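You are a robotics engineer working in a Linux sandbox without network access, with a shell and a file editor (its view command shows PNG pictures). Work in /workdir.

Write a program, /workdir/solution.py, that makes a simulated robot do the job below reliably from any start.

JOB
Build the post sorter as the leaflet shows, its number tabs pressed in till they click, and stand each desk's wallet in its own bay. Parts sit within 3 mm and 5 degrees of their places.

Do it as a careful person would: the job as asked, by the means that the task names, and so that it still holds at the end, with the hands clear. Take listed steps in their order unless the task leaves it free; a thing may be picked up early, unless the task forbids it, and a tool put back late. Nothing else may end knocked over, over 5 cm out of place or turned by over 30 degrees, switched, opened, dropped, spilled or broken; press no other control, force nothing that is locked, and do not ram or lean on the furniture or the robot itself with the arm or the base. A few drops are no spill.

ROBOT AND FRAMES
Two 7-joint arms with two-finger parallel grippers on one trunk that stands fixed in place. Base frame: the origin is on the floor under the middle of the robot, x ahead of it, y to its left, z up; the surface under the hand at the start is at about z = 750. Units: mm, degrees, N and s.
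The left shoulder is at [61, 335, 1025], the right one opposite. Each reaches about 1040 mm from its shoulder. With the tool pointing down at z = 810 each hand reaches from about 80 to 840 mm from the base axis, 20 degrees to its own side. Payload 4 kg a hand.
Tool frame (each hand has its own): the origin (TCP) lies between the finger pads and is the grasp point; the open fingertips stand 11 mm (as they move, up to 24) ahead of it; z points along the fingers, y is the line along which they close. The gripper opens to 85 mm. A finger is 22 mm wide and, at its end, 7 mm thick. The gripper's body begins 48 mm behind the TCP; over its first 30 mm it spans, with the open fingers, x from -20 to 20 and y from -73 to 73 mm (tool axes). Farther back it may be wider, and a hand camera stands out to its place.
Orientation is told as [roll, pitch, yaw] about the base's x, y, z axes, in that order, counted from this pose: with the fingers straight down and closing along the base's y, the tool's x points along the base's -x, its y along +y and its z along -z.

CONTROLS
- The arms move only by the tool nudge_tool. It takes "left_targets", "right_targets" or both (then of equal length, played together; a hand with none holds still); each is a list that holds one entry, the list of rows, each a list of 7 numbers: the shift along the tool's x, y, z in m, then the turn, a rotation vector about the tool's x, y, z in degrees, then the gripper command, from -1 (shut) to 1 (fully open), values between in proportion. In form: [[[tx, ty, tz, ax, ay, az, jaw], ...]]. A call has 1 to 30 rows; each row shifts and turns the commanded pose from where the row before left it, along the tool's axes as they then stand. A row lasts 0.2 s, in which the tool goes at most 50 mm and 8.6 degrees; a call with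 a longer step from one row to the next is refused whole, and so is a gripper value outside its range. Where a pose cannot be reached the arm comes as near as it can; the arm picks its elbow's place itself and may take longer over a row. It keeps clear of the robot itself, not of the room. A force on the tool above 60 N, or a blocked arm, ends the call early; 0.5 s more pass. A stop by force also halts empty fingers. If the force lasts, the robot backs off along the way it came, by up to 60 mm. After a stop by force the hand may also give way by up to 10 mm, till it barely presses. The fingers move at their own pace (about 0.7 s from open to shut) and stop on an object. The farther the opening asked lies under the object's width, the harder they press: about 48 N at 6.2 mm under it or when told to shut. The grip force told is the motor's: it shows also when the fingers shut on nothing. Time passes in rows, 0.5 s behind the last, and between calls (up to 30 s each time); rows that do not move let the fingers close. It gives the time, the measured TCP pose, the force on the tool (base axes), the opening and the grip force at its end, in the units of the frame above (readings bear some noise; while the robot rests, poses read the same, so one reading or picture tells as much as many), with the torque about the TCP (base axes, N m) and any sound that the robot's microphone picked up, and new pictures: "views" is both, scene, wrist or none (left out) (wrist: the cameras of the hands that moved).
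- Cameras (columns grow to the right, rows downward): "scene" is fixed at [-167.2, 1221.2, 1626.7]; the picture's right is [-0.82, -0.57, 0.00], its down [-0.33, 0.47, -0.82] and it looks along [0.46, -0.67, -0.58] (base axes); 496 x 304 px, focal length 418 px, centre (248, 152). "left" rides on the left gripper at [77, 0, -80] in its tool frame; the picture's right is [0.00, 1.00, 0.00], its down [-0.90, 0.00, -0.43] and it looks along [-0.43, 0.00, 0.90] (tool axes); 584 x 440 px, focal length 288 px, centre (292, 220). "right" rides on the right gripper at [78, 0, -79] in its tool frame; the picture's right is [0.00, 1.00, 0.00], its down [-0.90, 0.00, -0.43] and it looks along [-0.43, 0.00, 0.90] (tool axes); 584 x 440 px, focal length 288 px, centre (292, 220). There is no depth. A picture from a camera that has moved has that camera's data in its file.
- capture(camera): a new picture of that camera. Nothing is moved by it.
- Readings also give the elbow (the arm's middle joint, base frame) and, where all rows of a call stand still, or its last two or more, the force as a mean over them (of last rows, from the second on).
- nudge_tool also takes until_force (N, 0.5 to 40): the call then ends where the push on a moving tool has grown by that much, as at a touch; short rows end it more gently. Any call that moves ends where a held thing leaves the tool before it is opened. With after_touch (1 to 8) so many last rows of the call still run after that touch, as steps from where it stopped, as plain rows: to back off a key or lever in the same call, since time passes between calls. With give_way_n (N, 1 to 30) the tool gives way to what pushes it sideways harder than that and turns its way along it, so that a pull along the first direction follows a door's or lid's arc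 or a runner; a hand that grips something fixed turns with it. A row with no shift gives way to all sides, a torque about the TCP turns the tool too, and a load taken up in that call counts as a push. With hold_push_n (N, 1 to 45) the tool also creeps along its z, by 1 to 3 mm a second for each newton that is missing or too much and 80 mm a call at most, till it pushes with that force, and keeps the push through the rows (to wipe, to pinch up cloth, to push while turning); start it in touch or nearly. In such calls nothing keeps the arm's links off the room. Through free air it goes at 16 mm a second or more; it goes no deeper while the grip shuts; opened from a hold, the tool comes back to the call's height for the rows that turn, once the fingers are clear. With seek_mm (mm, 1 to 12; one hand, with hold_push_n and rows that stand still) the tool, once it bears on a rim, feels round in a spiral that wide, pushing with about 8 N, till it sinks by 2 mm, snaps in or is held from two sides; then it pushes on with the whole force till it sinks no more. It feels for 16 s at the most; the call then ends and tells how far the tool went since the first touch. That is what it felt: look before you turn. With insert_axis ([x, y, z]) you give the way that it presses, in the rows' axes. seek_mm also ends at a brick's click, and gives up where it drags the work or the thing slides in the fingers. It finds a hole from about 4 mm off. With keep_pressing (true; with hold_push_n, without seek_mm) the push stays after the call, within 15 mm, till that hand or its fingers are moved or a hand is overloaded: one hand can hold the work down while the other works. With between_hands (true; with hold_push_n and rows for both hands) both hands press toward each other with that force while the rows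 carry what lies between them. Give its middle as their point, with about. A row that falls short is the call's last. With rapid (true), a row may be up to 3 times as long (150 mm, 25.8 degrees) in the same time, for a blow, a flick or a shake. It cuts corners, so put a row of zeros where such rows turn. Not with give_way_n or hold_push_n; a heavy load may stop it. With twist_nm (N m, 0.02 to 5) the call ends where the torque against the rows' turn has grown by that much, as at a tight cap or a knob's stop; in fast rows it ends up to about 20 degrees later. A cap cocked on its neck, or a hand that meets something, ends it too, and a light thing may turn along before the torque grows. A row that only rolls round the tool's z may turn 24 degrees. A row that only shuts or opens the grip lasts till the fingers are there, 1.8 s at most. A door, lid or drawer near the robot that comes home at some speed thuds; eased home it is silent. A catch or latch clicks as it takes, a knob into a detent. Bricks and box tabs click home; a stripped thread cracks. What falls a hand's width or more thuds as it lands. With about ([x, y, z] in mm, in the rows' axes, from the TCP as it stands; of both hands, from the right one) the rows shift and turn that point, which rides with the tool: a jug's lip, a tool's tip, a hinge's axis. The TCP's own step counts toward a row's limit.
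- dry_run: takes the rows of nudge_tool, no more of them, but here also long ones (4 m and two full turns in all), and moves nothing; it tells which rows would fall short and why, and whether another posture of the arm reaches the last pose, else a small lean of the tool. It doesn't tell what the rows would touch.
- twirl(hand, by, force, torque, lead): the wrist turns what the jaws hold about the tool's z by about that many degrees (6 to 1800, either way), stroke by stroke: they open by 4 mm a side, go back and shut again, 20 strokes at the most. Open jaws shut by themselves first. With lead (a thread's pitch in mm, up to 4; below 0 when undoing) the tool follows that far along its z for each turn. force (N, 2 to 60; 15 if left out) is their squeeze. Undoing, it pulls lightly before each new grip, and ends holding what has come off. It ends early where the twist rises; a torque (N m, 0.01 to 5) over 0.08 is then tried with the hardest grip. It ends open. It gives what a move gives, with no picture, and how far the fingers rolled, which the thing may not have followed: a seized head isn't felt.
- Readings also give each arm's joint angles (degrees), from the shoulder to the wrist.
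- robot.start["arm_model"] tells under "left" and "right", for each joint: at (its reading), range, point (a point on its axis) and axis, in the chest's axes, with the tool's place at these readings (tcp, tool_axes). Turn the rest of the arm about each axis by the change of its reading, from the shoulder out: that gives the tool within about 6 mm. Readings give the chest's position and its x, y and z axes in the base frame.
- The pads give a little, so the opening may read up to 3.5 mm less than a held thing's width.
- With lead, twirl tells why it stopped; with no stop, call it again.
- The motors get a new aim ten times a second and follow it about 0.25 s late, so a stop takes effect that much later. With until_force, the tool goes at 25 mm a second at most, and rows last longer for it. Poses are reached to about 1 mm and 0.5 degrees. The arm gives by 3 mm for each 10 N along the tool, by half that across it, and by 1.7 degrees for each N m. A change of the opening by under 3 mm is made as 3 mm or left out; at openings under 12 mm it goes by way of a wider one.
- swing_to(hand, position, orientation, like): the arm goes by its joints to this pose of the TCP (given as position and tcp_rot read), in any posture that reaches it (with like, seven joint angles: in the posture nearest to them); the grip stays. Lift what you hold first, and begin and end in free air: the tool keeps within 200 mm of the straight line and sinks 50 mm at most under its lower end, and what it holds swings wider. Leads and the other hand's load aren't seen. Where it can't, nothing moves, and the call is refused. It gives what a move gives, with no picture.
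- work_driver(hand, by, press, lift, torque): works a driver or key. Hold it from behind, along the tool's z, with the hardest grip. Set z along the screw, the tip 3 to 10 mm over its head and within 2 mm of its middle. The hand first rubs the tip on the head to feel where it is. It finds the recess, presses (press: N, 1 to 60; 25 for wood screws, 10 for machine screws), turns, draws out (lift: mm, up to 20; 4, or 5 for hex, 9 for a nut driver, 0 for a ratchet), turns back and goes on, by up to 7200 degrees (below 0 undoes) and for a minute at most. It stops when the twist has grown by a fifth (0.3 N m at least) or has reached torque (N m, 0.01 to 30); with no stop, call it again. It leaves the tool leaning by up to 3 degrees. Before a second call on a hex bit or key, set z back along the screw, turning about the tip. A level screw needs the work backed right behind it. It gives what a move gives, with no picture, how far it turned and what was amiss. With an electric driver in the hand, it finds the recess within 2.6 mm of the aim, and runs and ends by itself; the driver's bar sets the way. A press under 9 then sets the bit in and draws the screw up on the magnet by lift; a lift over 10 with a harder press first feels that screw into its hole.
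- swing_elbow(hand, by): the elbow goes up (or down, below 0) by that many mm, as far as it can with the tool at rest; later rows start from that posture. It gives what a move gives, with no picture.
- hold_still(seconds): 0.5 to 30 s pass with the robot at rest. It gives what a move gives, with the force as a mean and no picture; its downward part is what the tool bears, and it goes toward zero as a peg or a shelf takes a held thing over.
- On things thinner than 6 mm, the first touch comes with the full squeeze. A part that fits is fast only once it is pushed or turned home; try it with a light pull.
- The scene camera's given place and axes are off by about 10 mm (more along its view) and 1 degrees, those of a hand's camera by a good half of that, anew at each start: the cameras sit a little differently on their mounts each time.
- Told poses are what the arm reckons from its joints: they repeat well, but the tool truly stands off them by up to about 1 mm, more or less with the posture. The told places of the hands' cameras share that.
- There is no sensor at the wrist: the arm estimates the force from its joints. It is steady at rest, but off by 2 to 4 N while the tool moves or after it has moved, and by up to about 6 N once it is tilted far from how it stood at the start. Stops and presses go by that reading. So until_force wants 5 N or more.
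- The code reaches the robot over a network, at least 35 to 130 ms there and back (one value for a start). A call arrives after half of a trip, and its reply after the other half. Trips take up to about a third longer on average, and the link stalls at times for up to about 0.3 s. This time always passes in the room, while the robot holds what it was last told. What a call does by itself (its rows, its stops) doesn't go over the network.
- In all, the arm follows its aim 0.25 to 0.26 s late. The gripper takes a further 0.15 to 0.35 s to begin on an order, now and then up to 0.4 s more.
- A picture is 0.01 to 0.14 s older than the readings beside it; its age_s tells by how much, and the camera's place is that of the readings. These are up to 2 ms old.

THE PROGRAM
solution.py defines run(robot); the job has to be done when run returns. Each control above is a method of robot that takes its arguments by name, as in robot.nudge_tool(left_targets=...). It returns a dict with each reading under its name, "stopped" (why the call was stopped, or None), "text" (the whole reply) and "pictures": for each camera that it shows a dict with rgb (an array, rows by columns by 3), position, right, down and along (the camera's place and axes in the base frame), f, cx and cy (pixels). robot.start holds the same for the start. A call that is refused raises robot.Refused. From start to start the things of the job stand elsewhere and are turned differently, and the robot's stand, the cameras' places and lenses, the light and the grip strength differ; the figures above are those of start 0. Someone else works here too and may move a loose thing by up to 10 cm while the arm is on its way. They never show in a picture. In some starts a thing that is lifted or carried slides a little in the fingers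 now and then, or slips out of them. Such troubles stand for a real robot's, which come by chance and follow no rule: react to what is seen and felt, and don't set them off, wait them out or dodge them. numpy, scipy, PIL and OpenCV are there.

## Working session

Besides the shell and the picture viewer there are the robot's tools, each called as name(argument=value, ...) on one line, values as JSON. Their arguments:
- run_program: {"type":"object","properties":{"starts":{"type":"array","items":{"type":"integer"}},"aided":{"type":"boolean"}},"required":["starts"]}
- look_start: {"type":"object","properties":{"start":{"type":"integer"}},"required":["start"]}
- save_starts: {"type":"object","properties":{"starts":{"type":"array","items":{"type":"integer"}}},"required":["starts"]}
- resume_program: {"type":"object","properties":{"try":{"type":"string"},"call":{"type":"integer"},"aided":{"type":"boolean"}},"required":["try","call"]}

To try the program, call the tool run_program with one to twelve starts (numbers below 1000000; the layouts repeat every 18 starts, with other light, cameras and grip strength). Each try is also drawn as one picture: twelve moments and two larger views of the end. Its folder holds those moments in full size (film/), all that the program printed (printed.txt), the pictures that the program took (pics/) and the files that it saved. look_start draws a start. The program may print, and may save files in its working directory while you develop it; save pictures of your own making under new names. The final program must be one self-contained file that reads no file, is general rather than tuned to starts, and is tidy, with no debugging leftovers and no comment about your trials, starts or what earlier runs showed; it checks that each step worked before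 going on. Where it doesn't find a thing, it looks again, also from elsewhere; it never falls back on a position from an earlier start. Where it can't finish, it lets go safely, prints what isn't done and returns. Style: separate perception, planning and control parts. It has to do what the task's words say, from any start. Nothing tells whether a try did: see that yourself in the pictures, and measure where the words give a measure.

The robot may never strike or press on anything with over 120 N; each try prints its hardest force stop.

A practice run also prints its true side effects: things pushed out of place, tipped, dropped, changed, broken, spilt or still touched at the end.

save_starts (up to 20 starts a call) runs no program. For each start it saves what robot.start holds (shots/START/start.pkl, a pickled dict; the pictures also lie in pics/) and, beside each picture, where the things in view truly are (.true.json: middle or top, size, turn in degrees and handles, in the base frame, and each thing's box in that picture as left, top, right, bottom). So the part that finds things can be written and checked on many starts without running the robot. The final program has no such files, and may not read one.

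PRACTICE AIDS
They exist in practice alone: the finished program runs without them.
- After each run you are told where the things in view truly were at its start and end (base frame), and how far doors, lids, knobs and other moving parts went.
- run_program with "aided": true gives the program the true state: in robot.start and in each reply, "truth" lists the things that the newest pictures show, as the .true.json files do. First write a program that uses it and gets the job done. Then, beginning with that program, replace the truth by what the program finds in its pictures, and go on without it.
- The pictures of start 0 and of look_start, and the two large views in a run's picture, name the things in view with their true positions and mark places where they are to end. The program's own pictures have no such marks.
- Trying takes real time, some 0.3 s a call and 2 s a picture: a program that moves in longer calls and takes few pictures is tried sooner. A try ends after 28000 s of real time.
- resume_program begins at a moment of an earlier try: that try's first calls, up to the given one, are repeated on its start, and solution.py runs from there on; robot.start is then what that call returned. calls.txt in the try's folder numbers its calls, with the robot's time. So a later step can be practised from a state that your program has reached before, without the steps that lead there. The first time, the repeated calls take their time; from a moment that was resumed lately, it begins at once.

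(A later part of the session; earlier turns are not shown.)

```bash
cd /workdir && cat src/40_control.py src/45_scout.py
```

```text
# ======================================================================================
# Control
# ======================================================================================

GIVE = 0.3  # of the arm along the fingers, in mm for each N
SWING_HEIGHT = 1070.0  # from where a move by the joints stays clear of the desk's things


class Arm:
    """One arm: keeps track of the commanded pose and turns poses into rows."""

    def __init__(self, robot, side):
        self.robot, self.side = robot, side
        self.kinematics = Kinematics(robot.start, side)
        self.reading = robot.start
        self.aim = self.pose
        self.moves = 1  # how many readings the aim has been checked against
        self.jaw = 1.0
        self.mount = np.eye(4)  # from the camera's told pose to its true one
        self.grey = np.ones(3)  # the base's colour in the camera
        self.sounds = ""  # all that was heard in this arm's moves

    def _read(self, name):
        return np.array(self.reading[f"{self.side}_{name}"], float)

    @property
    def pose(self):
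        pose = shift(*self._read("position"))
        pose[:3, :3] = Rotation.from_euler("xyz", self._read("tcp_rot"), degrees=True).as_matrix()
        return pose @ DOWN

    @property
    def joints(self):
        return self._read("joint angles")

    @property
    def posture(self):
        return Posture(self.kinematics, self.joints, self.aim)

    @property
    def width(self):
        return float(self._read("width"))

    @property
    def is_gripping(self):
        return self.width > 1.5 and self._read("finger_force") > 8

    def _call(self, control, **arguments):
        try:
            self.reading = getattr(self.robot, control)(**arguments)
        except self.robot.Refused as refusal:
            raise Trouble(f"{control} was refused: {refusal}") from None
        self.sounds += str(self.reading.get("heard", ""))
        return self.reading["stopped"]

    def _rows(self, path):
        rows, last = [], self.aim
        for pose in path:
            step = step_of(inverse(last) @ pose)
            rows.append([*map(float, step[:3] / 1000), *map(float, step[3:]), self.jaw])
            last = pose
        return rows

    def play(self, path, **options):
        """Goes through the poses; returns why the move was stopped, or None."""
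        for first in range(0, len(path), 30):
            part = path[first:first + 30]
            before = self.aim
            stopped = self._call("nudge_tool", **{f"{self.side}_targets": [self._rows(part)]}, **options)
            self.aim = part[-1]
            if stopped:
                self.aim = self._aim_after_stop(before, part[-1])
                return stopped
        return None

    def _aim_after_stop(self, start, goal):
        """A stopped move leaves the aim on its line, as far along as the tool got."""
        way = goal[:3, 3] - start[:3, 3]
        along = (self.pose[:3, 3] - start[:3, 3]) @ way / max(way @ way, 1e-6)
        aim = shift(*(along * way)) @ start
        aim[:3, :3] = min((start, goal), key=lambda pose: angle_between(pose, self.pose))[:3, :3]
        if distance(aim, self.pose) > 3:
            aim[:3, 3] = self.pose[:3, 3]
        return aim if angle_between(aim, self.pose) < 1.5 else self.pose

    def follow(self, legs):
        """Moves through free air along the paths, with a halt after each."""
        for path in filter(None, legs):
            stopped = self.play(path)
            if stopped or distance(self.pose, self.aim) > 6 or angle_between(self.pose, self.aim) > 3:
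                self.aim = self.pose
                raise Trouble(f"the {self.side} arm did not get there: {stopped or 'out of reach'}")
            self.moves += 1
            error = step_of(inverse(self.aim) @ self.pose)
            share = 0.5 if distance(self.pose, self.aim) < 1.6 else 1  # small errors are partly stiction
            self.aim = self.aim @ nudge(np.r_[share * error[:3], error[3:] / min(self.moves, 25)])

    def move(self, goal, mm=40.0):
        """A straight move through free air."""
        self.follow([self.kinematics.path(self.aim, goal, mm=mm)])

    def rise(self, by):
        self.move(shift(z=by) @ self.aim, mm=25)

    def feel(self, goal, force, mm=4.0):
        """A slow straight move that ends at a touch; tells whether there was one."""
        return self.play(self.kinematics.path(self.aim, goal, mm=mm), until_force=force) is not None

    def push(self, path, force, **options):
        """Goes through the poses while pushing along the fingers with that force; then eases off."""
        self.play(path, hold_push_n=force, **options)
        for _ in range(4):
            self.aim = self.pose
            force = -self._read("wrist_force") @ self.aim[:3, 2]
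            if force > 6:
                self.aim = self.aim @ shift(z=GIVE * force)
                self.play([self.pose])

    def swing(self, joints):
        """Goes by the joints into a posture."""
        pose = self.kinematics.forward(joints)[0]
        turns = Rotation.from_matrix((pose @ DOWN)[:3, :3]).as_euler("xyz", degrees=True)
        self._call("swing_to", hand=self.side, position=pose[:3, 3].tolist(), orientation=turns.tolist(),
                   like=joints.tolist())
        self.aim, self.moves = self.pose, 1

    def set_fingers(self, width):
        jaw = float(np.clip(2 * width / 85 - 1, -1, 1))
        if jaw != self.jaw:
            self.jaw = jaw
            self.play([self.aim])

    def look(self):
        """A picture from the hand's camera, with the arm at rest."""
        self.play([self.aim])
        picture = self.robot.capture(camera=self.side)["pictures"][self.side]
        return View(picture, self.pose, self.width, self.mount, self.grey)


class Hand(Arm):
    """An arm that finds its way among the things and carries them, while its partner is parked."""

    def __init__(self, robot, side, world):
        super().__init__(robot, side)
        self.world = world
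        self.partner = None
        self.load = None  # the thing in the fingers
        self.hold = None  # the tool in its frame
        self.origin = None  # its pose before it was taken

    @property
    def solid(self):
        held = moved(self.load.shape.boxes, inverse(self.hold)) if self.load else []
        return hand(self.width) + held

    @property
    def obstacles(self):
        return Obstacles(self.world.boxes(self.load))

    @property
    def is_parked(self):
        return np.abs(self.joints - PARKED).max() < 10

    def play(self, path, **options):
        stopped = super().play(path, **options)
        if self.load:
            self.load.pose = self.pose @ inverse(self.hold)
            if not self.is_gripping:
                lost, self.load, self.aim = self.load, None, self.pose
                fallen = at_height(lost.pose, self.origin[2, 3])
                lost.pose = self.origin if distance(fallen, self.origin) < 30 else fallen
                lost.is_lost = lost.shape is TAB
                raise Trouble(f"the {lost.name} slipped out of the fingers")
        return stopped

    def go(self, goal):
        """Goes up, over the things and down to goal."""
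        route = plan_route(self.posture, goal, self.solid, self.obstacles)
        if route.room < -5:
            raise Trouble(f"the {self.side} arm finds no way to {np.round(goal[:3, 3])}")
        self.partner.park()
        self.follow(route.legs)

    def park(self):
        """Rises well above the things and swings aside; this also undoes the elbow's drift."""
        if self.is_parked:
            return
        if self.aim[2, 3] < SWING_HEIGHT - 30:
            outward = (self.aim[:3, 3] - self.kinematics.shoulder) * (1, 1, 0)
            inner = shift(*(440 / np.linalg.norm(outward) - 1) * outward) @ self.aim
            goals = [self.aim, *(place(*pose[:3, 3], yaw_of(pose @ DOWN)) @ DOWN for pose in (self.aim, inner))]
            routes = [plan_route(self.posture, at_height(goal, SWING_HEIGHT), self.solid, self.obstacles, 930)
                      for goal in goals]
            self.follow(max(routes, key=lambda route: min(route.room, 12)).legs or [self.lift_path()])
        self.swing(PARKED)

    def lift_path(self):
        return self.kinematics.path(self.aim, at_height(self.aim, SWING_HEIGHT))

    def choose(self, thing, grips, goals, will_do=lambda goal: True):
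        """The best carry or None; the arm parks first where that makes it easier."""
        wish = thing, grips, goals, Obstacles(self.world.boxes(thing)), will_do
        carry = best_carry(self.posture, *wish)
        if not self.is_parked and (carry is None or carry.cost > carry.grip.cost + 5):
            other = best_carry(self.kinematics.parked(), *wish)
            if other and (carry is None or other.cost < carry.cost - 4):
                self.park()
                return other
        return carry

    def look_from(self, eyes, target, subject=(), yaw=180):
        """A view of a point that belongs to the things named as subject."""
        blockers = self.world.boxes(self.load, *subject)
        route = plan_view(self.posture, self.solid, target, eyes, yaw, blockers, self.obstacles)
        if route is None and not self.is_parked:
            self.park()
            return self.look_from(eyes, target, subject, yaw)
        if route is None:
            raise Trouble(f"there is no way to look at {np.round(target)}")
        self.partner.park()
        self.follow(route.legs)
        return self.look()

    def look_at(self, target, heights, subject=(), yaw=180):
        return self.look_from(eyes_above(self.kinematics.shoulder, target, heights), target, subject, yaw)

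    def approach(self, thing, grip):
        """Goes to just above a thing, and looks at it."""
        self.set_fingers(grip.opening)
        self.go(shift(z=50) @ thing.pose @ grip.tool)
        return self.look()

    def take(self, thing, grip):
        """From just above the thing: goes down round it and shuts the fingers."""
        goal, above = thing.pose @ grip.tool, self.aim[2, 3]
        if distance(at_height(goal, above), self.aim) > 1.5 or angle_between(goal, self.aim) > 2:
            self.move(at_height(goal, above))
        if self.feel(goal, 9):
            self.move(at_height(self.aim, above))
            raise Trouble(f"the fingers met something on their way to the {thing.name}")
        self.set_fingers(grip.width - grip.squeeze)
        if not (self.is_gripping and -4 < self.width - grip.width < 2):
            self.set_fingers(grip.opening)
            self.move(at_height(self.aim, above))
            raise Trouble(f"the fingers did not shut on the {thing.name}")
        off = step_of(inverse(goal) @ self.pose) * (1, 0, 1, 0, 1, 0)  # the fingers centre what they shut on
        self.load, self.hold, self.origin = thing, grip.tool @ nudge(off), thing.pose

    def lower(self, goal, force, beyond=6.0):
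        """Feels straight down with the load toward goal; returns how far above it the load stays."""
        tool = goal @ self.hold
        if distance(at_height(tool, self.aim[2, 3]), self.aim) > 0.3 or angle_between(tool, self.aim) > 0.2:
            self.move(at_height(tool, self.aim[2, 3]))
        self.feel(shift(z=-beyond) @ tool, force)
        return self.pose[2, 3] - tool[2, 3]

    def seek(self, goal, force):
        """Feels round for the hole on whose rim the load bears; returns how far above goal the load stays."""
        self.push(2 * [self.aim], force, seek_mm=3, insert_axis=(-self.aim[2, :3]).tolist())
        return self.load.pose[2, 3] - goal[2, 3]

    def drag(self, thing, tool, way):
        """From just above: bears on a thing with the shut fingertips and slides it over the desk."""
        self.move(at_height(tool, self.aim[2, 3]))
        self.feel(shift(z=-6) @ tool, 7)
        if abs(self.pose[2, 3] - tool[2, 3]) > 3:
            self.rise(50)
            raise Trouble(f"the fingertips did not come down on the {thing.name}")
        start = self.pose
        self.push(3 * [self.aim] + line(self.aim, way @ self.aim, mm=10), 8)
        thing.pose = shift(*(self.pose - start)[:2, 3]) @ thing.pose
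        self.rise(50)

    def press(self, tool, force):
        """Presses with the shut fingertips on what is right below them, at tool; returns how far above it stays."""
        self.set_fingers(0)
        self.move(shift(z=7) @ tool)
        self.feel(shift(z=-3) @ tool, 6, mm=3)
        self.push(8 * [self.aim], force)
        above = self.pose[2, 3] - tool[2, 3]
        self.rise(10)
        return above

    def release(self, opening):
        """Lets go of the load and rises clear of it."""
        self.load = None
        self.set_fingers(opening)
        self.rise(50)
# ======================================================================================
# Looking: where to take the cameras, and what the pictures say about the things
# ======================================================================================

SWEEP = [(415, 640), (585, 640), (575, 320), (635, 10), (425, -110), (415, 230)]
SECOND_SWEEP = [(350, 800), (640, 760), (680, 480), (700, 160), (620, -160), (300, -100), (300, 440)]
TAB_SWEEP = list(itertools.product((300, 480, 660), (-190, 10, 210, 410)))


def position(thing):
    return thing.pose[:3, 3]


def desk_of(thing):
    return thing.name.split()[0]


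def filled(rack, shape, seats):
    return Shape.joined([(rack, np.eye(4)), *((shape, seat) for seat in seats)])


class Scout:
    """Takes the hands' cameras over the desk and keeps the world up to date."""

    def __init__(self, world, left, right):
        self.world, self.left, self.right = world, left, right
        self.views = []

    def survey(self):
        """Finds all the things of the job."""
        world = self.world
        self.sweep(SWEEP, 500, 180)
        pose, _ = self.find("base", BASE, TABLE, 180, free=(0, 1, 2, 5))
        world.add("base", BASE, pose)
        self.calibrate(self.left, self.views)
        self.find_plates()
        self.find_wallets()
        world.add("stand", STAND, self.find("stand", STAND, TABLE, 90)[0])
        world.add("desk", DESK, self.find("desk's corner", DESK, TABLE, 20,
                                          lambda pose: pose[1, 3] < position(world["stand"])[1])[0])
        world.add("rail", RAIL, self.find("rail", RAIL, TABLE + 26, 90, self.is_on_desk)[0])
        self.calibrate(self.right, [])
        for desk in DESKS:
            if not any(self.note_tab(view, desk) for view in self.views[::-1]):
                self.search_tab(desk, position(world["stand"]))

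    def is_on_desk(self, pose):
        return (apply(inverse(self.world["desk"].pose), pose[:3, 3])[:2] > 0).all()

    def sweep(self, spots, height, yaw):
        for x, y in spots:
            target = np.array([x, y, TABLE])
            eyes = [eye - (25, 0, 0) for eye in eyes_above(self.left.kinematics.shoulder, target, [height])]
            self.views.append(self.left.look_from(eyes, target, yaw=yaw))

    def calibrate(self, arm, views):
        """Learns from the bare base how the arm's camera sits and how it shows grey."""
        base = self.world["base"]
        views = [view for view in views if view.shows(apply(base.pose, BASE.points)).mean() > 0.4]
        for x, y, height, yaw in ((0, -50, 300, 100), (40, 0, 240, 180), (0, 50, 300, 260), (0, 0, 270, 320)):
            views.append(arm.look_at(position(base) + (x, y, DECK), [height, 360], [base], yaw))
        views = calibrate(views, base)
        if len(views) < 3:
            raise Trouble(f"the {arm.side} camera does not show the base clearly")
        deck = apply(base.pose, [(PITCH * (k - 2.5), y, DECK) for k in range(6) for y in (-30, 0, 30)])
        arm.grey[:] = np.median([view.colour_at(deck) for view in views], axis=0)

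    def find(self, name, shape, z, turning, allowed=lambda pose: True, free=FLAT):
        """Searches the pictures for a shape and looks closely at its likely places: its pose and the view."""
        blockers = self.world.boxes()
        middles = [box.pose[:3, 3] for box in shape.boxes]

        def possible(pose):
            return allowed(pose) and all(box.gap_to(apply(pose, middles)).min() > 0 for box in blockers)

        for spots in ([], SECOND_SWEEP):
            self.sweep(spots, 440, 215)
            for guess in discover(self.views, shape, z, turning, blockers, possible, free)[:3]:
                view = self.left.look_at(guess[:3, 3], [370, 430])
                self.views.append(view)
                pose, share = max((locate([view], shape, guess @ turn(z=flip), 45, 8, blockers, free)
                                   for flip in range(0, 2 * turning, 180)), key=lambda match: match[1])
                if share > 0.65:
                    return pose, view
        raise Trouble(f"the {name} was not found")

    def find_plates(self):
        pose, view = self.find("rack of walls", filled(PLATE_RACK, DIVIDER, PLATE_SEATS), TABLE, 180)
        rack = self.world.add("rack of walls", PLATE_RACK, pose)
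        seats = sorted(PLATE_SEATS, key=lambda seat: top_paint(view, pose @ seat)["navy"])
        for name, seat in zip(END_WALLS | DIVIDERS, seats):
            self.world.add(name, END_WALL if name in END_WALLS else DIVIDER, pose @ seat, rack)

    def find_wallets(self):
        pose, view = self.find("rack of wallets", filled(WALLET_RACK, WALLET, WALLET_SEATS), TABLE, 90)
        rack = self.world.add("rack of wallets", WALLET_RACK, pose)
        paints = [top_paint(view, pose @ seat) for seat in WALLET_SEATS]
        _, order = linear_sum_assignment([[paint[desk] for paint in paints] for desk in DESKS])
        for desk, k in zip(DESKS, order):
            self.world.add(f"{desk} wallet", WALLET, pose @ WALLET_SEATS[k], rack)

    def confirm(self, view, thing):
        """Measures a part in a view where it is expected; tells whether it is there."""
        if thing.shape is TAB:
            return self.confirm_tab(view, thing)
        blockers, foot = self.world.boxes(thing), shift(z=thing.pose[2, 3] - TABLE - 10)
        upright = place(*apply(thing.pose @ inverse(foot), (0, 0, 0)), yaw_of(thing.pose))
        poses = [fit([view], thing.shape, upright @ foot, blockers)]
        if thing.shape is not RAIL:  # a wall or a wallet may lean
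            poses += [fit([view], thing.shape, upright @ turn(y=lean) @ foot, blockers, (1, 5), upright)
                      for lean in np.arange(-7, 7.1, 0.7) if abs(lean) > 1]
        shares = [support([view], thing.shape, pose, blockers) for pose in poses]
        best = np.argmax(shares) if max(shares) > shares[0] + 0.05 else 0
        if shares[best] > 0.68:
            thing.pose = poses[best]
        return shares[best] > 0.68

    def confirm_sorter(self, view):
        """The same for the base with the walls and the rail on it, which hide most of its edges."""
        base = self.world["base"]
        group = [base, *(rider for rider in self.world.riders(base) if rider.shape not in (TAB, WALLET))]
        shape, blockers = self.world.shape_of(group), [box.grown(1) for box in self.world.boxes(*group)]
        pose = fit([view], shape, base.pose, blockers)
        if support([view], shape, pose, blockers, least=0.03) < 0.55:
            return False
        self.world.move(base, pose)
        return True

    def refind(self, thing):
        """Measures anew a thing that may have been moved, with all that stands in it."""
        group = [thing, *(rider for rider in self.world.riders(thing) if rider is not self.left.load)]
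        shape = self.world.shape_of(group)
        for height, yaw in ((400, 180), (340, 120), (450, 240)):
            view = self.left.look_at(position(thing), [height, 370], group, yaw)
            pose, share = locate([view], shape, thing.pose, 130, 30, self.world.boxes(*group))
            if share > 0.65:
                self.world.move(thing, pose)
                return
        raise Trouble(f"the {thing.name} is no longer found")

    def measure_rail(self):
        """The rail's ends show well only from its sides."""
        rail = self.world["rail"]
        blockers, yaw = self.world.boxes(rail), 180 + wrap(yaw_of(rail.pose) - 90, 180)
        views = []
        for side in (1, -1):
            eyes = [apply(rail.pose, (0, side * out, 230)) for out in (115, 80, -140, -60)]
            views.append(self.left.look_from(eyes, position(rail), [rail], yaw))
        poses = [fit(views, RAIL, locate([view], RAIL, rail.pose, 30, 4, blockers)[0] @ shift(along), blockers)
                 for view in views for along in (-6, 0, 6)]
        rail.pose = max(poses, key=lambda pose: support(views, RAIL, pose, blockers))
        if support(views, RAIL, rail.pose, blockers) < 0.75:
            raise Trouble("the rail is not where it was")

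    def note_tab(self, view, desk):
        """Looks for a desk's tab anywhere in a view; tells whether it shows clearly."""
        pose, score = spot_tab(view, desk, self.world)
        if score > 0.75:
            self.world.add(f"{desk} tab", TAB, pose)
        return score > 0.75

    def confirm_tab(self, view, tab):
        """Measures a tab in a close view; tells whether it lies as it was thought to."""
        desk, expected = desk_of(tab), tab.pose
        sunk = is_upright(expected) and position(tab)[2] < floor_under(position(tab), self.world) + 15
        pose, score = Patch(view, paint_map(view, desk), position(tab), self.world, sunk).match(expected)
        if score < 0.82 or distance(pose, expected) > 8:
            other, other_score = spot_tab(view, desk, self.world)
            if other_score > max(score + 0.05, 0.75):
                pose, score = other, other_score
        tab.is_lost = score < 0.62
        tab.pose = expected if tab.is_lost else pose
        return not tab.is_lost and distance(pose, expected) < 8 and angle_between(pose, expected) < 15

    def search_tab(self, desk, last_seen):
        """Looks for a tab round where it was, then farther and farther off; notes its neighbours too."""
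        spots = sorted(TAB_SWEEP, key=lambda spot: np.linalg.norm(spot - last_seen[:2]))
        low = [thing for thing in self.world.things.values() if thing.shape in (TAB, STAND, BASE)]
        for x, y in [last_seen[:2], *spots]:
            arm = self.right if y < -100 else self.left
            view = arm.look_at(np.array([x, y, TABLE + 15]), [270, 340], low)
            if self.note_tab(view, desk):
                for other in DESKS:
                    tab = self.world.things.get(f"{other} tab")
                    if tab and not tab.carrier and other != desk:
                        self.note_tab(view, other)
                return
        raise Trouble(f"the {desk} tab was not found")
```

```bash
cd /workdir && cat src/32_planning.py; cat dev/wrap.py dev/m1.py
```

```text
# ======================================================================================
# Planning: clearance, routes and grips
# ======================================================================================

FURNITURE = [Box.spanning((0, 1300), (-1000, 1400), (TABLE - 100, TABLE)),
             Box.spanning((-300, 40), (-500, 500), (TABLE, 1500)),  # the robot's mast and shoulders
             Box.spanning((-30, 130), (265, 405), (TABLE, 1100)),
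             Box.spanning((-30, 130), (-405, -265), (TABLE, 1100))]
CROSSING_HEIGHTS = (830, 870, 930, 990, 1050)


@functools.cache
def hand(width):
    """The hand's boxes, the bulky ones with some room to spare."""
    return fingers(width) + [box.grown(4) for box in PALM]


class Obstacles:
    def __init__(self, boxes):
        self.poses = np.array([box.pose for box in boxes + FURNITURE])
        self.halves = np.array([box.half for box in boxes + FURNITURE])

    def clearance(self, boxes, path):
        """The least gap, up to 30 mm, that the boxes leave when carried along the path."""
        poses = (np.array(path)[:, None] @ np.array([box.pose for box in boxes])).reshape(-1, 4, 4)
        halves = np.tile([box.half for box in boxes], (len(path), 1))
        middles = np.einsum("nmi,mij->nmj", poses[:, None, :3, 3] - self.poses[:, :3, 3], self.poses[:, :3, :3])
        apart = np.linalg.norm(np.maximum(np.abs(middles) - self.halves, 0), axis=2)
        i, j = np.nonzero(apart < np.linalg.norm(halves, axis=1)[:, None] + 30)
        if not len(i):
            return 30.0
        # Separating axes, in each obstacle's frame: both boxes' own and their cross products.
        own = np.einsum("nij,nik->njk", poses[i, :3, :3], self.poses[j, :3, :3])
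        fixed = np.broadcast_to(np.eye(3), own.shape)
        axes = np.concatenate([fixed, own, np.cross(fixed[:, :, None], own[:, None]).reshape(-1, 9, 3)], 1)
        lengths = np.linalg.norm(axes, axis=2)
        gaps = (np.abs(np.einsum("nak,nk->na", axes, middles[i, j]))
                - np.einsum("nak,nk->na", np.abs(axes), self.halves[j])
                - np.einsum("naj,nj->na", np.abs(np.einsum("nak,njk->naj", axes, own)), halves[i]))
        gaps = np.where(lengths > 0.05, gaps / np.maximum(lengths, 0.05), -np.inf)
        return min(float(gaps.max(1).min()), 30.0)


def shaft(pose, height=140):
    """Poses straight above one, as the hand passes them on its way down."""
    return [shift(z=z) @ pose for z in range(0, height, 10)]


@dataclass
class Route:
    legs: list  # paths: up, across, down
    end: Posture
    room: float  # the joints' least room to their limits


def plan_route(start, goal, solid, obstacles, lowest=0):
    """The lowest way up, across and down on which solid passes over the obstacles."""
    kinematics, tool = start.kinematics, start.tool
    for height in (h for h in CROSSING_HEIGHTS if h >= lowest):
        first, second = (kinematics.leaned(at_height(pose, max(height, pose[2, 3]))) for pose in (tool, goal))
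        if obstacles.clearance(solid, [first, second]) < 14:
            continue
        up, down = (kinematics.path(a, b) if distance(a, b) > 0.5 else []
                    for a, b in ((tool, first), (second, goal)))
        raised, room_up = kinematics.follow(start.joints, up[1::2] + up[-1:])
        laps, over, room = kinematics.best_laps(raised, first, second)
        if obstacles.clearance(solid, kinematics.path(first, second, laps, mm=14, degrees=6)) >= 14:
            end, room_down = kinematics.follow(over, down[1::2] + down[-1:])
            return Route([up, kinematics.path(first, second, laps), down], Posture(kinematics, end, goal),
                         min(room_up, room, room_down))
    return Route([], start, -np.inf)


@dataclass
class Grip:
    tool: np.ndarray  # in the thing's frame
    width: float  # of the thing between the fingers
    opening: float  # of the fingers as they come and leave
    cost: float = 0.0
    squeeze: float = 8.0  # how much less than its width the fingers are told


@dataclass
class Carry:
    """A way to take a thing and to set it down."""
    grip: Grip
    goal: np.ndarray  # the thing, set down
    cost: float


def strain(gap, room=np.inf):
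    """The cost of a tight gap and of joints near their limits."""
    return np.inf if gap <= 0 or room < 2 else 8 * max(2.5 - gap, 0) + max(14 - room, 0)


def best_carry(start, thing, grips, goals, obstacles, will_do=lambda goal: True):
    """The cheapest way to take a thing by one of the grips to one of the goals; or None."""
    def gap_at(pose, grip):
        if not start.kinematics.within_reach(pose):
            return 0
        gap = obstacles.clearance(hand(grip.opening), [pose])
        return gap if gap <= 0 else min(obstacles.clearance(hand(grip.opening), shaft(pose)),
                                        obstacles.clearance(hand(grip.width), [pose]))

    best = Carry(None, None, np.inf)
    goals = sorted(goals, key=lambda goal: angle_between(thing.pose, goal))
    for grip in sorted(grips, key=lambda grip: grip.cost):
        def is_better(gap, room=np.inf):
            return grip.cost + strain(gap, room) < best.cost - 1

        taking = thing.pose @ grip.tool
        ends = [goal for goal in goals if is_level_grip(goal @ grip.tool)]
        if not (ends and is_better(np.inf) and is_better(gap := gap_at(taking, grip))):
            continue
        there = plan_route(start, taking, hand(grip.opening), obstacles)
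        solid = hand(grip.width) + moved(thing.shape.boxes, inverse(grip.tool))
        for goal in ends:
            if is_better(gap, there.room) and is_better(gap_there := gap_at(goal @ grip.tool, grip)):
                room = min(there.room, plan_route(there.end, goal @ grip.tool, solid, obstacles).room)
                if is_better(min(gap, gap_there), room) and will_do(goal):
                    best = Carry(grip, goal, grip.cost + strain(min(gap, gap_there), room))
    return best if best.grip else None


def is_level_grip(tool):
    """Whether the fingers come from above and close along a level line."""
    return tool[2, 2] < -0.55 and abs(tool[2, 1]) < 0.1


def grip_pose(tip, closing, tilt, width):
    """The tool with its fingertips' middle at tip, closing along a level direction, tilted about it."""
    yaw = np.degrees(np.arctan2(closing[1], closing[0])) - 90
    return place(*tip, yaw) @ DOWN @ turn(y=tilt) @ shift(z=-fingertip(width))


def plate_grips(plate):
    width = 2 * plate.shape.boxes[0].half[0]
    return [Grip(grip_pose((0, y, -34 + abs(tilt) / 4), (way, 0), tilt, width), width, width + 16,
                 cost + abs(y) / 4 + abs(tilt) / 2)
            for way, cost in ((1, 0), (-1, 8))  # the camera sees more of the plate from over its high end
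            for y in (0, -25, 25) for tilt in (0, -12, 12, -24, 24)]


def rail_grips():
    return [Grip(grip_pose((x, 0, -18), (0, way), 0, 12), 12, 28, abs(x) / 10)
            for x in (-21, 21, -63, 63) for way in (-1, 1)]


def wallet_grips():
    return [Grip(grip_pose((0, y, 9 * abs(np.sin(np.radians(tilt))) - depth), (way, 0), tilt, 14), 14, 26,
                 abs(tilt) / 4 + abs(y) / 6 + cost, squeeze=4)
            for way in (-1, 1) for tilt in (0, -15, 15, -28, 28, -40, 40) for y in (0, -35, 35)
            for depth, cost in ((23, 0), (16.5, 4))]


def face_grips():
    """Grips from straight above on an upright tab's faces, as the narrow gaps between the sockets ask."""
    return [Grip(grip_pose((0, 0, -depth), (0, way), 0, 14), 14, 14 + spare, (3 - depth) + (12 - spare))
            for way in (-1, 1) for depth in (3, 0, -3) for spare in (12, 8)]


def is_upright(tab_pose):
    return tab_pose[2, 2] > 0.95


def tab_corners(pose):
    return np.concatenate([apply(pose @ box.pose, box.half * CORNERS) for box in TAB.boxes])


def tab_grips(pose):
    """Grips on a resting tab from all round: on its sides, or at a cost on its corners."""
    corners = tab_corners(pose)
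    floor, top = corners[:, 2].min(), corners[:, 2].max()
    side = pose[:2, np.abs(pose[2, :2]).argmin()]
    grips = []
    for skew in range(0, 360, 15):
        frame = turn(z=np.degrees(np.arctan2(side[1], side[0])) + skew)
        along, across = apply(inverse(frame), corners)[:, :2].T
        ends = along < along.min() + 0.5, along > along.max() - 0.5
        width, middles = np.ptp(along), [across[end].mean() for end in ends]
        if abs(middles[0] - middles[1]) > 14:
            continue
        middle = apply(frame, ((along.min() + along.max()) / 2, np.mean(middles), 0))[:2]
        for tilt, raised in itertools.product((0, -12, 12, -24, 24, -35, 35, -45, 45, -55, 55), (0, 4)):
            heading = grip_pose((0, 0, 0), frame[:2, 0], tilt, width)[:2, 2]
            z = max(floor + 3 + 11 * abs(np.sin(np.radians(tilt))), top - 16.5) + raised
            tool = inverse(pose) @ grip_pose((*(middle + 9 * heading), z), frame[:2, 0], tilt, width)
            cost = 2 * raised + (0 if skew % 180 == 0 else 4 if skew % 90 == 0 else 12)
            grips += [Grip(tool, width, width + spare, cost + 12 - spare) for spare in (12, 7)]
    return grips


def touches(tab):
    """Poses in which the shut fingertips bear on top of a tab, each with a cost."""
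    middle = np.r_[tab.pose[:2, 3], tab_corners(tab.pose)[:, 2].max()]
    tips = np.array([(x, y, fingertip(0)) for x in (-11, 11) for y in (-6.5, 6.5)])
    for yaw, roll, tilt in itertools.product(range(0, 360, 15), (0, -9, 9, -18, 18), (0, -4, 4, -10, 10)):
        turned = turn(z=yaw) @ DOWN @ turn(roll, tilt)
        corners = apply(turned, tips)
        lowest = corners[corners[:, 2] < corners[:, 2].min() + 0.3].mean(0)
        for aside in (0, -6, 6):
            yield shift(*middle - lowest) @ turned @ shift(aside), (abs(roll) + abs(tilt) + abs(aside)) / 3


def plan_drag(start, tab, world):
    """A way to slide a cornered tab under the fingertips to where it can be gripped.

    Returns the tool's pose on the tab and the shift, or None.
    """
    obstacles, desk = Obstacles(world.boxes(tab)), world["desk"].pose
    grips = [grip for grip in tab_grips(tab.pose) if grip.cost == 0 and (tab.pose @ grip.tool)[2, 2] < -0.95]

    def strides(heading, count):
        return [shift(*apply(turn(z=heading), (12 * k, 0, 0))) for k in range(count + 1)]

    @functools.cache
    def strides_to_room(heading):
        """How many strides that way bring the tab into the open; 0 where something is in its way."""
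        least = min(obstacles.clearance(TAB.boxes, [shift(z=5) @ tab.pose]), 3) - 0.2
        for count, stride in enumerate(strides(heading, 22)):
            pose = stride @ tab.pose
            if (obstacles.clearance(TAB.boxes, [shift(z=5) @ pose]) < least
                    or apply(inverse(desk), pose[:3, 3])[0] < 40):
                break
            if count > 1 and any(start.kinematics.within_reach(pose @ grip.tool) and
                                 obstacles.clearance(hand(grip.opening + 10), [pose @ grip.tool]) > 4
                                 for grip in grips):
                return count
        return 0

    options = []
    for tool, cost in touches(tab):
        if start.kinematics.within_reach(tool) and obstacles.clearance(hand(0), [tool]) > 0:
            for heading in filter(strides_to_room, range(0, 360, 10)):
                way = strides(heading, strides_to_room(heading))
                gap = obstacles.clearance(hand(0), [stride @ tool for stride in way[::2] + way[-1:]])
                if gap > 0 and start.kinematics.within_reach(way[-1] @ tool):
                    options.append((cost + 3 * max(6 - gap, 0) + len(way) / 4, tool, way[-1]))
    for _, tool, way in sorted(options, key=lambda option: option[0])[:60]:
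        if obstacles.clearance(hand(0), shaft(tool) + shaft(way @ tool)) > 0:
            there = plan_route(start, tool, hand(0), obstacles)
            if min(there.room, start.kinematics.follow(there.end.joints, line(tool, way @ tool))[1]) > 5:
                return tool, way
    return None


def both_ways(goal):
    return [goal, goal @ turn(z=180)]


def places_on_stand(world, tab, rest):
    """Free places on the stand's top for a tab that rests as named."""
    turned, height, _ = RESTS[rest]
    others = Obstacles(world.boxes(tab, world["stand"]))
    poses = [world["stand"].pose @ place(x, 0, STAND_TOP + height, yaw) @ turned
             for x in (-33, 33) for yaw in range(0, 360, 30)]
    return [pose for pose in poses if others.clearance(TAB.boxes, [pose]) > 5]


def viewing_pose(eye, target, yaw):
    """The tool's pose with its camera at eye, so that target shows clear of the fingers."""
    lean = np.eye(4)
    lean[:3, :3] = Rotation.align_vectors([np.subtract(target, eye)], [(0, 0, -1)])[0].as_matrix()
    return shift(*eye) @ lean @ turn(z=yaw) @ DOWN @ turn(y=12) @ shift(-77, 0, 80)


def eyes_above(shoulder, target, heights):
    """Places for the camera over a point, the most direct first."""
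    inward = (shoulder - target) * (1, 1, 0)
    inward /= np.linalg.norm(inward)
    return [target + height * (back * inward + (0, 0, 1))
            for height in heights for back in (0, 0.2, -0.2, 0.45, 0.8)]


def plan_view(start, solid, target, eyes, yaw, blockers, obstacles):
    """A route to a pose from which the camera sees target, from the first of the eyes that will do."""
    rim = target + 20 * CORNERS * (1, 1, 0)
    for hidden, eye in itertools.product((0, 0.6, 1), eyes):
        if np.any([box.hides(eye, rim) for box in blockers + FURNITURE], axis=0).mean() > hidden:
            continue
        for step in (0, 45, -45, 90, -90, 135, -135, 180):
            pose = viewing_pose(eye, target, yaw + step)
            if start.kinematics.within_reach(pose) and obstacles.clearance(solid, shaft(pose)) > 12:
                route = plan_route(start, pose, solid, obstacles)
                if route.room > 8:
                    return route
    return None
import pickle, copy, time, traceback
np.set_printoptions(suppress=True, linewidth=220, precision=2)
class Counting:
    n = 0; limit = 1700
    def __init__(s, robot): s.robot = robot; s.start = robot.start
    def __getattr__(s, name):
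        f = getattr(s.robot, name)
        if name == 'Refused' or not callable(f): return f
        def g(*a, **k):
            t = time.time(); Counting.n += 1; r = f(*a, **k)
            CALLS.append((Counting.n, name, k, {x: y for x, y in r.items() if x not in ('pictures', 'truth')}))
            if r.get('time', 0) > Counting.limit: raise RuntimeError('dev time limit')
            if r.get('heard'): print(f'  {Counting.n} heard', r['heard'])
            if name == 'capture': Counting.pic = r['pictures'][k['camera']]
            REAL[name] = REAL.get(name, 0) + time.time() - t
            return r
        return g
LOG = []; CALLS = []; REAL = {}; AIMS = []
_look = Hand.look
def _logged(self):
    v = _look(self)
    LOG.append(dict(pic={**Counting.pic, 'rgb': cv2.imencode('.png', Counting.pic['rgb'])[1]}, aim=self.aim, n=Counting.n, side=self.side, tool=v.tool, width=self.width, mount=self.mount, joints=self.joints, load=self.load and self.load.name, grey=self.grey,
                    things={k: (t.pose.copy(), next((n for n, s in globals().items() if s is t.shape), None)) for k, t in self.world.things.items()}))
    return v
Hand.look = _logged
_play = Arm.play
def _played(self, path, **k):
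    r = _play(self, path, **k); AIMS.append((Counting.n, self.side, self.aim, self.pose, self.joints, path)); return r
Arm.play = _played
def r1(a): return np.round(np.array(a, float), 1).tolist()
def trace(cls, name, fmt, before=lambda *a, **k: None):
    f = getattr(cls, name)
    def g(*a, **k):
        b = before(*a, **k); r = f(*a, **k); print(f'  {Counting.n} {name}', fmt(r, b, *a, **k)); return r
    setattr(cls, name, g)
def sound(arm): return arm.reading.get('heard', '')
def dstep(a, b): return r1(step_of(inverse(a) @ b))
def force(arm): return r1(arm._read('wrist_force'))
trace(Hand, 'take', lambda r, b, s, th, g: f'{th.name} {s.side} tilt {np.degrees(np.arccos(-s.pose[2,2])):.0f} w {s.width:.1f}/{g.width:.1f} cost {g.cost:.0f} off {dstep(g.tool, s.hold)} t={s.reading["time"]:.0f}')
trace(Hand, 'lower', lambda r, b, s, goal, *a, **k: f'above {r:.1f} err {dstep(goal, s.load.pose)} F {force(s)} {sound(s)}')
trace(Hand, 'press', lambda r, b, s, tool, f: f'{f} above {r:.1f} {s.sounds}')
trace(Hand, 'drag', lambda r, b, s, th, tool, way: f'{th.name} {r1(way[:2,3])} {s.side}')
trace(Scout, 'confirm', lambda r, b, s, v, th: f'{th.name} {r} {dstep(b, th.pose)} sup {support([v], th.shape, th.pose, s.world.boxes(th)):.2f}', lambda s, v, th: th.pose)
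trace(Scout, 'confirm_sorter', lambda r, b, s, v: f'{r} {dstep(b, s.world["base"].pose)}', lambda s, v: s.world['base'].pose)
trace(Hand, 'seek', lambda r, b, s, goal, *a, **k: f'above {r:.1f} err {dstep(goal, s.load.pose)} F {force(s)} {s.sounds} t={s.reading["time"]-b:.1f}', lambda s, *a: s.reading['time'])
trace(Scout, 'refind', lambda r, b, s, th: f'{th.name} {dstep(b, th.pose)}', lambda s, th: th.pose)
trace(Arm, 'swing', lambda r, b, s, j: f'{s.side} {r1(s.joints - j)}')
def state(job):
    return dict(things=[(t.name, next(n for n, s in globals().items() if s is t.shape), t.pose.copy(), t.carrier and t.carrier.name) for t in job.world.things.values()],
        world={k: v for k, v in job.world.__dict__.items() if k != 'things'},
        arms={a.side: {k: copy.deepcopy(v) for k, v in a.__dict__.items() if k in ('aim', 'moves', 'jaw', 'mount', 'grey')} for a in (job.left, job.right)})
def checkpoint(job, tag):
    c = next(c for c in CALLS[::-1] if c[1] != 'capture')
    pickle.dump((c[0], state(job)), open(f'ck_{tag}.pkl', 'wb')); print(f'== checkpoint {tag} call {c[0]} t={c[3].get("time")}')
def restored(robot, path, S):
    st = pickle.load(open(f'/workdir/shots/{S}/start.pkl', 'rb')); robot.start = {**st, **robot.start}
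    Counting.n, d = pickle.load(open(path, 'rb')); job = Job(robot)
    for name, sh, pose, _ in d['things']: job.world.add(name, globals()[sh], pose)
    for name, _, _, c in d['things']: job.world[name].carrier = c and job.world[c]
    job.world.__dict__.update(d['world'])
    for a in (job.left, job.right): a.__dict__.update(d['arms'][a.side])
    return job
def run(robot):
    import sys, builtins
    out = open('trace.txt', 'w', buffering=1); brief = []
    def p(*a):
        builtins.print(*a, file=out)
        if not str(a[0]).startswith(('  ', '==')): brief.append(' '.join(map(str, a)))
    globals()['print'] = p
    t0 = time.time()
    try: main(Counting(robot))
    except Exception: print(traceback.format_exc()[-500:])
    pickle.dump((LOG, CALLS), open('log.pkl', 'wb')); pickle.dump(AIMS, open('aims.pkl', 'wb')); builtins.print('\n'.join(brief)[-700:]); builtins.print('real', round(time.time() - t0), 'calls', Counting.n, {k: round(v) for k, v in REAL.items()})
def resumed(robot, pattern):
    import glob, re
    def miss(f):
        a = pickle.load(open(f, 'rb'))[1]['arms']
        return sum(np.linalg.norm(a[h]['aim'][:3, 3] - robot.start[h + '_position']) for h in a)
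    f = min(glob.glob('/workdir/runs/' + pattern), key=miss); print('==', f, miss(f))
    return restored(robot, f, int(re.search(r'start(\d+)', f)[1]) % 18)
def main(robot):
    job = Job(robot); job.scout.survey(); checkpoint(job, 'survey')
    for k, (step, names) in enumerate(job.stages):
        try: job.work_through(step, names)
        except Trouble as e: print('STAGE', e)
        checkpoint(job, f's{k}')
    job.left.park(); job.right.park()
```

```bash
cd /workdir && ls runs/021_start21 runs/021_start21/film; grep -n "checkpoint" runs/021_start*/trace.txt; awk '/checkpoint s3/,0' runs/021_start21/trace.txt | cut -c1-170
```

```text
runs/021_start21:
aims.pkl
calls.txt
ck_s0.pkl
ck_s1.pkl
ck_s2.pkl
ck_s3.pkl
ck_s4.pkl
ck_survey.pkl
film
film.png
log.pkl
pics
printed.txt
solution.py
trace.txt

runs/021_start21/film:
00_0s.png
01_43s.png
02_97s.png
03_147s.png
04_209s.png
05_305s.png
06_475s.png
07_658s.png
08_852s.png
09_995s.png
10_1171s.png
11_1322s.png
runs/021_start19/trace.txt:3:== checkpoint survey call 61 t=116.3
runs/021_start19/trace.txt:17:== checkpoint s0 call 98 t=174.8
runs/021_start19/trace.txt:48:== checkpoint s1 call 187 t=297.8
runs/021_start19/trace.txt:55:== checkpoint s2 call 212 t=334.3
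runs/021_start19/trace.txt:135:== checkpoint s3 call 504 t=833.4
runs/021_start19/trace.txt:172:== checkpoint s4 call 605 t=1021.4
runs/021_start20/trace.txt:3:== checkpoint survey call 61 t=118.4
runs/021_start20/trace.txt:17:== checkpoint s0 call 98 t=182.4
runs/021_start20/trace.txt:48:== checkpoint s1 call 186 t=307.1
runs/021_start20/trace.txt:55:== checkpoint s2 call 210 t=346.6
runs/021_start20/trace.txt:153:== checkpoint s3 call 558 t=981.3
runs/021_start20/trace.txt:190:== checkpoint s4 call 666 t=1182.3
runs/021_start21/trace.txt:3:== checkpoint survey call 61 t=122.6
runs/021_start21/trace.txt:17:== checkpoint s0 call 99 t=184.9
runs/021_start21/trace.txt:59:== checkpoint s1 call 208 t=371.2
runs/021_start21/trace.txt:67:== checkpoint s2 call 233 t=412.1
runs/021_start21/trace.txt:179:== checkpoint s3 call 631 t=1112.6
runs/021_start21/trace.txt:219:== checkpoint s4 call 733 t=1311.6
runs/021_start23/trace.txt:3:== checkpoint survey call 62 t=121.0
runs/021_start23/trace.txt:17:== checkpoint s0 call 99 t=184.4
runs/021_start23/trace.txt:53:== checkpoint s1 call 197 t=329.4
runs/021_start23/trace.txt:60:== checkpoint s2 call 222 t=366.5
runs/021_start23/trace.txt:144:== checkpoint s3 call 537 t=905.1
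runs/021_start23/trace.txt:181:== checkpoint s4 call 635 t=1079.4
== checkpoint s3 call 631 t=1112.6
  637 confirm red wallet True [0.4, 0.5, 0.0, 0.0, 0.0, -0.0] sup 0.89
  639 take red wallet left tilt 0 w 13.6/14.0 cost 4 off [-0.4, 0.0, 0.1, -0.0, 0.2, -0.0] t=1125
  644 confirm_sorter True [0.2, -1.3, 0.0, 0.0, 0.0, 0.1]
  646 lower above 10.7 err [-0.1, 0.5, 10.7, -0.2, 0.0, -0.3] F [-2.5, 1.7, 0.4] 
  648 seek above 8.5 err [-0.1, -1.4, 8.5, 0.4, -0.1, -0.0] F [2.5, -0.3, 3.9]  t=18.0
  652 confirm_sorter True [0.0, 0.3, 0.0, 0.0, 0.0, -0.0]
  652 confirm red wallet True [0.7, -1.6, 0.0, 0.0, 0.0, 0.1] sup 0.96
  655 confirm orange wallet True [0.3, 0.3, 0.0, 0.0, 0.0, 0.0] sup 0.80
  657 take orange wallet left tilt 1 w 13.6/14.0 cost 4 off [0.1, -0.0, -0.8, 0.0, -0.5, -0.0] t=1172
  662 confirm_sorter True [0.1, -0.0, 0.0, 0.0, 0.0, 0.1]
  663 lower above 8.9 err [-0.0, -0.2, 8.9, -0.5, 0.0, -0.1] F [-1.7, 1.8, -1.5] 
  667 confirm_sorter True [-0.3, -0.1, 0.0, 0.0, 0.0, -0.0]
  667 confirm orange wallet False [0.0, 0.0, 0.0, 0.0, 0.0, 0.0] sup 0.38
  670 confirm_sorter True [0.1, 0.8, 0.0, 0.0, 0.0, 0.0]
  670 confirm orange wallet True [-0.1, -1.6, 0.0, 0.0, 0.0, -0.2] sup 0.69
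  673 confirm yellow wallet True [0.6, 0.0, 0.0, 0.0, 0.0, -0.1] sup 0.93
  675 take yellow wallet left tilt 0 w 13.6/14.0 cost 4 off [0.7, -0.0, 0.4, -0.0, 0.4, 0.0] t=1205
  680 confirm_sorter True [0.2, 0.1, 0.0, 0.0, 0.0, -0.1]
  681 lower above 0.6 err [-0.3, -0.2, 0.6, -0.3, 0.2, 0.1] F [-2.0, 0.7, 0.4] 
  685 confirm_sorter True [-0.0, -0.1, 0.0, 0.0, 0.0, -0.1]
  685 confirm yellow wallet True [-0.5, -1.6, 0.0, 0.0, 0.0, 0.1] sup 1.00
  688 confirm green wallet True [0.4, 0.4, 0.0, 0.0, 0.0, 0.0] sup 0.84
  690 take green wallet left tilt 0 w 13.6/14.0 cost 4 off [-0.4, 0.0, 0.4, 0.0, -0.3, 0.0] t=1234
  695 confirm_sorter True [-0.3, -0.8, 0.0, 0.0, 0.0, 0.1]
  697 lower above 0.4 err [0.1, -0.7, 0.4, -0.1, -0.2, -0.3] F [-1.4, 1.8, 2.3] 
  701 confirm_sorter True [-0.1, 0.1, 0.0, 0.0, 0.0, 0.0]
  701 confirm green wallet True [0.1, -0.8, 0.0, 0.0, 0.0, -0.3] sup 0.95
  704 confirm blue wallet True [0.5, -0.0, 0.0, 0.0, 0.0, -0.1] sup 0.91
  706 take blue wallet left tilt 0 w 13.6/14.0 cost 4 off [1.6, -0.0, -0.1, -0.0, 0.3, 0.0] t=1265
  711 confirm_sorter True [0.0, 0.7, 0.0, 0.0, 0.0, -0.0]
  713 lower above 0.5 err [0.2, -0.6, 0.5, -0.1, 0.3, -0.2] F [-1.0, 1.8, -0.3] 
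  717 confirm_sorter True [0.1, -0.6, 0.0, 0.0, 0.0, 0.1]
  717 confirm blue wallet True [-0.1, -0.5, 0.0, 0.0, 0.0, -0.2] sup 0.95
  720 confirm purple wallet True [0.6, 0.1, 0.0, 0.0, 0.0, -0.0] sup 0.83
  722 take purple wallet left tilt 0 w 13.6/14.0 cost 4 off [0.6, -0.0, 0.2, -0.0, 0.1, 0.0] t=1292
  727 confirm_sorter True [-0.3, 0.6, 0.0, 0.0, 0.0, -0.1]
  730 lower above 0.5 err [0.3, -0.2, 0.5, -0.1, 0.1, 0.1] F [0.3, 0.6, -0.2] 
  734 confirm_sorter True [0.2, -0.5, 0.0, 0.0, 0.0, 0.0]
  734 confirm purple wallet True [0.3, 0.2, 0.0, 0.0, 0.0, 0.0] sup 0.98
== checkpoint s4 call 733 t=1311.6
  736 swing left [1.9, -0.2, 2.8, 0.4, -0.9, -0.3, 0.7]
```

```bash
cd /workdir && for s in 19 20 21 23; do echo "== $s"; awk '/checkpoint s2/,/checkpoint s3/' runs/021_start$s/trace.txt | grep -E "press|seek|heard|^[a-z]" | cut -c1-130; done
```

```text
== 19
  243 seek above 2.8 err [-0.5, -0.3, 2.8, 0.3, -0.1, 0.2] F [0.0, -0.6, 1.6]  t=3.5
  252 press 25 above 2.5 
  255 heard snap
  259 press 45 above 1.2 snap
  293 seek above 3.3 err [-0.4, 0.5, 3.3, -2.2, 0.0, -0.1] F [-0.6, 0.5, 2.4]  t=10.0
  299 heard snap
  302 press 25 above 1.2 snap
  357 press 25 above 2.3 
  360 heard snap
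  364 press 45 above 1.0 snap
  395 heard snap
  433 heard snap
  436 press 25 above 1.3 snap
purple tab: the fingers did not shut on the purple tab
  499 heard snap
  502 press 25 above 1.3 snap
== 20
red tab: the red tab is not where it was
  288 heard snap
  291 press 25 above 1.2 snap
  337 heard snap
  337 seek above 1.5 err [-0.7, 0.1, 1.5, -0.1, 0.2, -0.0] F [-1.2, -0.9, 0.5] snap t=3.0
  382 heard snap
green tab: the green tab is not where it was
  449 heard snap
  452 press 25 above 1.2 snap
blue tab: the left arm finds no way to [299. 158. 816.]
  503 heard snap
purple tab: the purple tab is not where it was
  554 heard snap
  556 press 25 above 1.2 snap
== 21
  263 seek above 6.2 err [0.2, 0.6, 6.2, -2.0, 1.2, 0.6] F [-1.1, 2.0, 1.1]  t=9.6
  274 seek above 2.3 err [-0.3, -0.1, 2.3, 0.0, -0.7, 0.0] F [-0.8, 1.7, 1.0]  t=3.5
  283 press 25 above 2.2 
  286 heard snap
  289 press 45 above 0.9 snap
orange tab: there is no way to take the orange tab
orange tab: there is no way to take the orange tab
  338 press 25 above 2.2 
  341 heard snap
  344 press 45 above 1.1 snap
  389 heard snap
blue tab: the blue tab slipped out of the fingers
  477 heard snap
  480 press 25 above 1.0 snap
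  536 press 25 above 2.2 
  539 heard snap
  542 press 45 above 1.1 snap
orange tab: the orange tab slipped out of the fingers
  627 heard snap
== 23
  264 seek above 2.6 err [-0.0, -0.3, 2.6, -0.1, -0.2, -0.2] F [0.1, 1.2, 4.6]  t=4.0
  273 press 25 above 2.8 
  276 heard snap
  279 press 45 above 1.4 snap
  318 heard snap
  321 press 25 above 1.4 snap
  364 press 25 above 2.8 
  367 heard snap
  370 press 45 above 1.5 snap
  420 heard snap
  423 press 25 above 1.6 snap
  469 seek above 3.1 err [0.9, -0.0, 3.1, 1.5, 1.5, -0.1] F [0.5, 1.2, 2.8]  t=8.6
  478 press 25 above 2.7 
  481 heard snap
  484 press 45 above 1.4 snap
  532 heard snap
  535 press 25 above 1.3 snap
```

```bash
cd /workdir && cat dev/r.py; ls runs/021_start21/pics | tail -42 | grep png | tr '\n' ' '; tail -60 runs/021_start21/printed.txt | cut -c1-200 | tail -20
```

```text
from t import *
import os
def rundir(tag): return sorted(glob.glob(f'/workdir/runs/{tag}*'))[-1]
def runlog(tag):
    d=rundir(tag); LOG,CALLS=pickle.load(open(d+'/log.pkl','rb')); return d,LOG,CALLS
def view_of(d,e,off=0):
    if 'pic' in e: pic={**e['pic'],'rgb':cv2.imdecode(e['pic']['rgb'],1)}
    else:
        f=sorted(glob.glob(d+'/pics/*left.png'))[1:][[x['n'] for x in runlog(os.path.basename(d))[1]].index(e['n'])]
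        pic=json.load(open(f[:-3]+'json')); pic['rgb']=cv2.imread(f)[...,::-1]
    v=View(pic,e['tool'],e['width'],e['mount'],e.get('grey')); v.raw=pic['rgb']; v.things={k:(getattr(sol,s) if s else None,p) for k,(p,s) in e['things'].items()}; v.n=e['n']; v.load=e['load']
    return v
def views(tag):
    d,LOG,_=runlog(tag); return {e['n']:view_of(d,e) for e in LOG}
def overlay(v,names=None,sc=2,crop=None):
    items=[(s,p) for k,(s,p) in v.things.items() if s is not None and len(s.points) and (names is None or any(n in k for n in names))]
    im=None; raw=v.raw
    im=cv2.resize(v.raw,None,fx=sc,fy=sc,interpolation=cv2.INTER_CUBIC)[...,::-1].copy()
    allb=[b.grown(-.3) for k,(s,p) in v.things.items() if s is not None for b in moved(s.boxes,p)]
    for shape,pose in items:
        P=apply(pose,shape.points); seen=v.shows(P,allb)
        for u in v.project(P[seen]): cv2.circle(im,tuple((((u+.5)*sc-.5)*16).astype(int)),10,(255,0,255),-1,cv2.LINE_AA,4)
    for k,(s,p) in v.things.items():
        if 'tab' in k and (names is None or any(n in k for n in names)):
            for b in moved(s.boxes,p):
                h=cv2.convexHull((((v.project(apply(b.pose,b.half*CORNERS))+.5)*sc-.5)*16).astype(np.int32)); cv2.polylines(im,[h],True,(255,255,0),1,cv2.LINE_AA,4)
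    if crop: im=im[int(crop[1]*sc):int(crop[3]*sc),int(crop[0]*sc):int(crop[2]*sc)]
    cv2.putText(im,str(v.n),(4,18),0,.6,(0,255,0),2)
    return im
if __name__=='__main__':
    tag,cols,sc,names=sys.argv[1],int(sys.argv[2]),float(sys.argv[3]),sys.argv[4]
    d,LOG,_=runlog(tag); L={e['n']:e for e in LOG}; ims=[]
    for a in sys.argv[5:]:
        n,*c=a.split(':'); ims.append(overlay(view_of(d,L[int(n)]),None if names=='*' else names.split(','),sc,tuple(map(int,c[0].split(','))) if c else None))
    show(ims,cols)
678_left.png 686_left.png 691_left.png 698_left.png 706_left.png 709_left.png 717_left.png 722_left.png 725_left.png 728_left.png 735_left.png 740_left.png 743_left.png 751_left.png 757_left.png 760_left.png 767_left.png 773_left.png 776_left.png 784_left.png 791_left.png orange tab: there is no way to take the orange tab
orange tab: there is no way to take the orange tab
blue tab: the blue tab slipped out of the fingers
orange tab: the orange tab slipped out of the fingers
real 1699 calls 736 {'swing_to': 47, 'nudge_tool': 1510, 'capture': 65}
```

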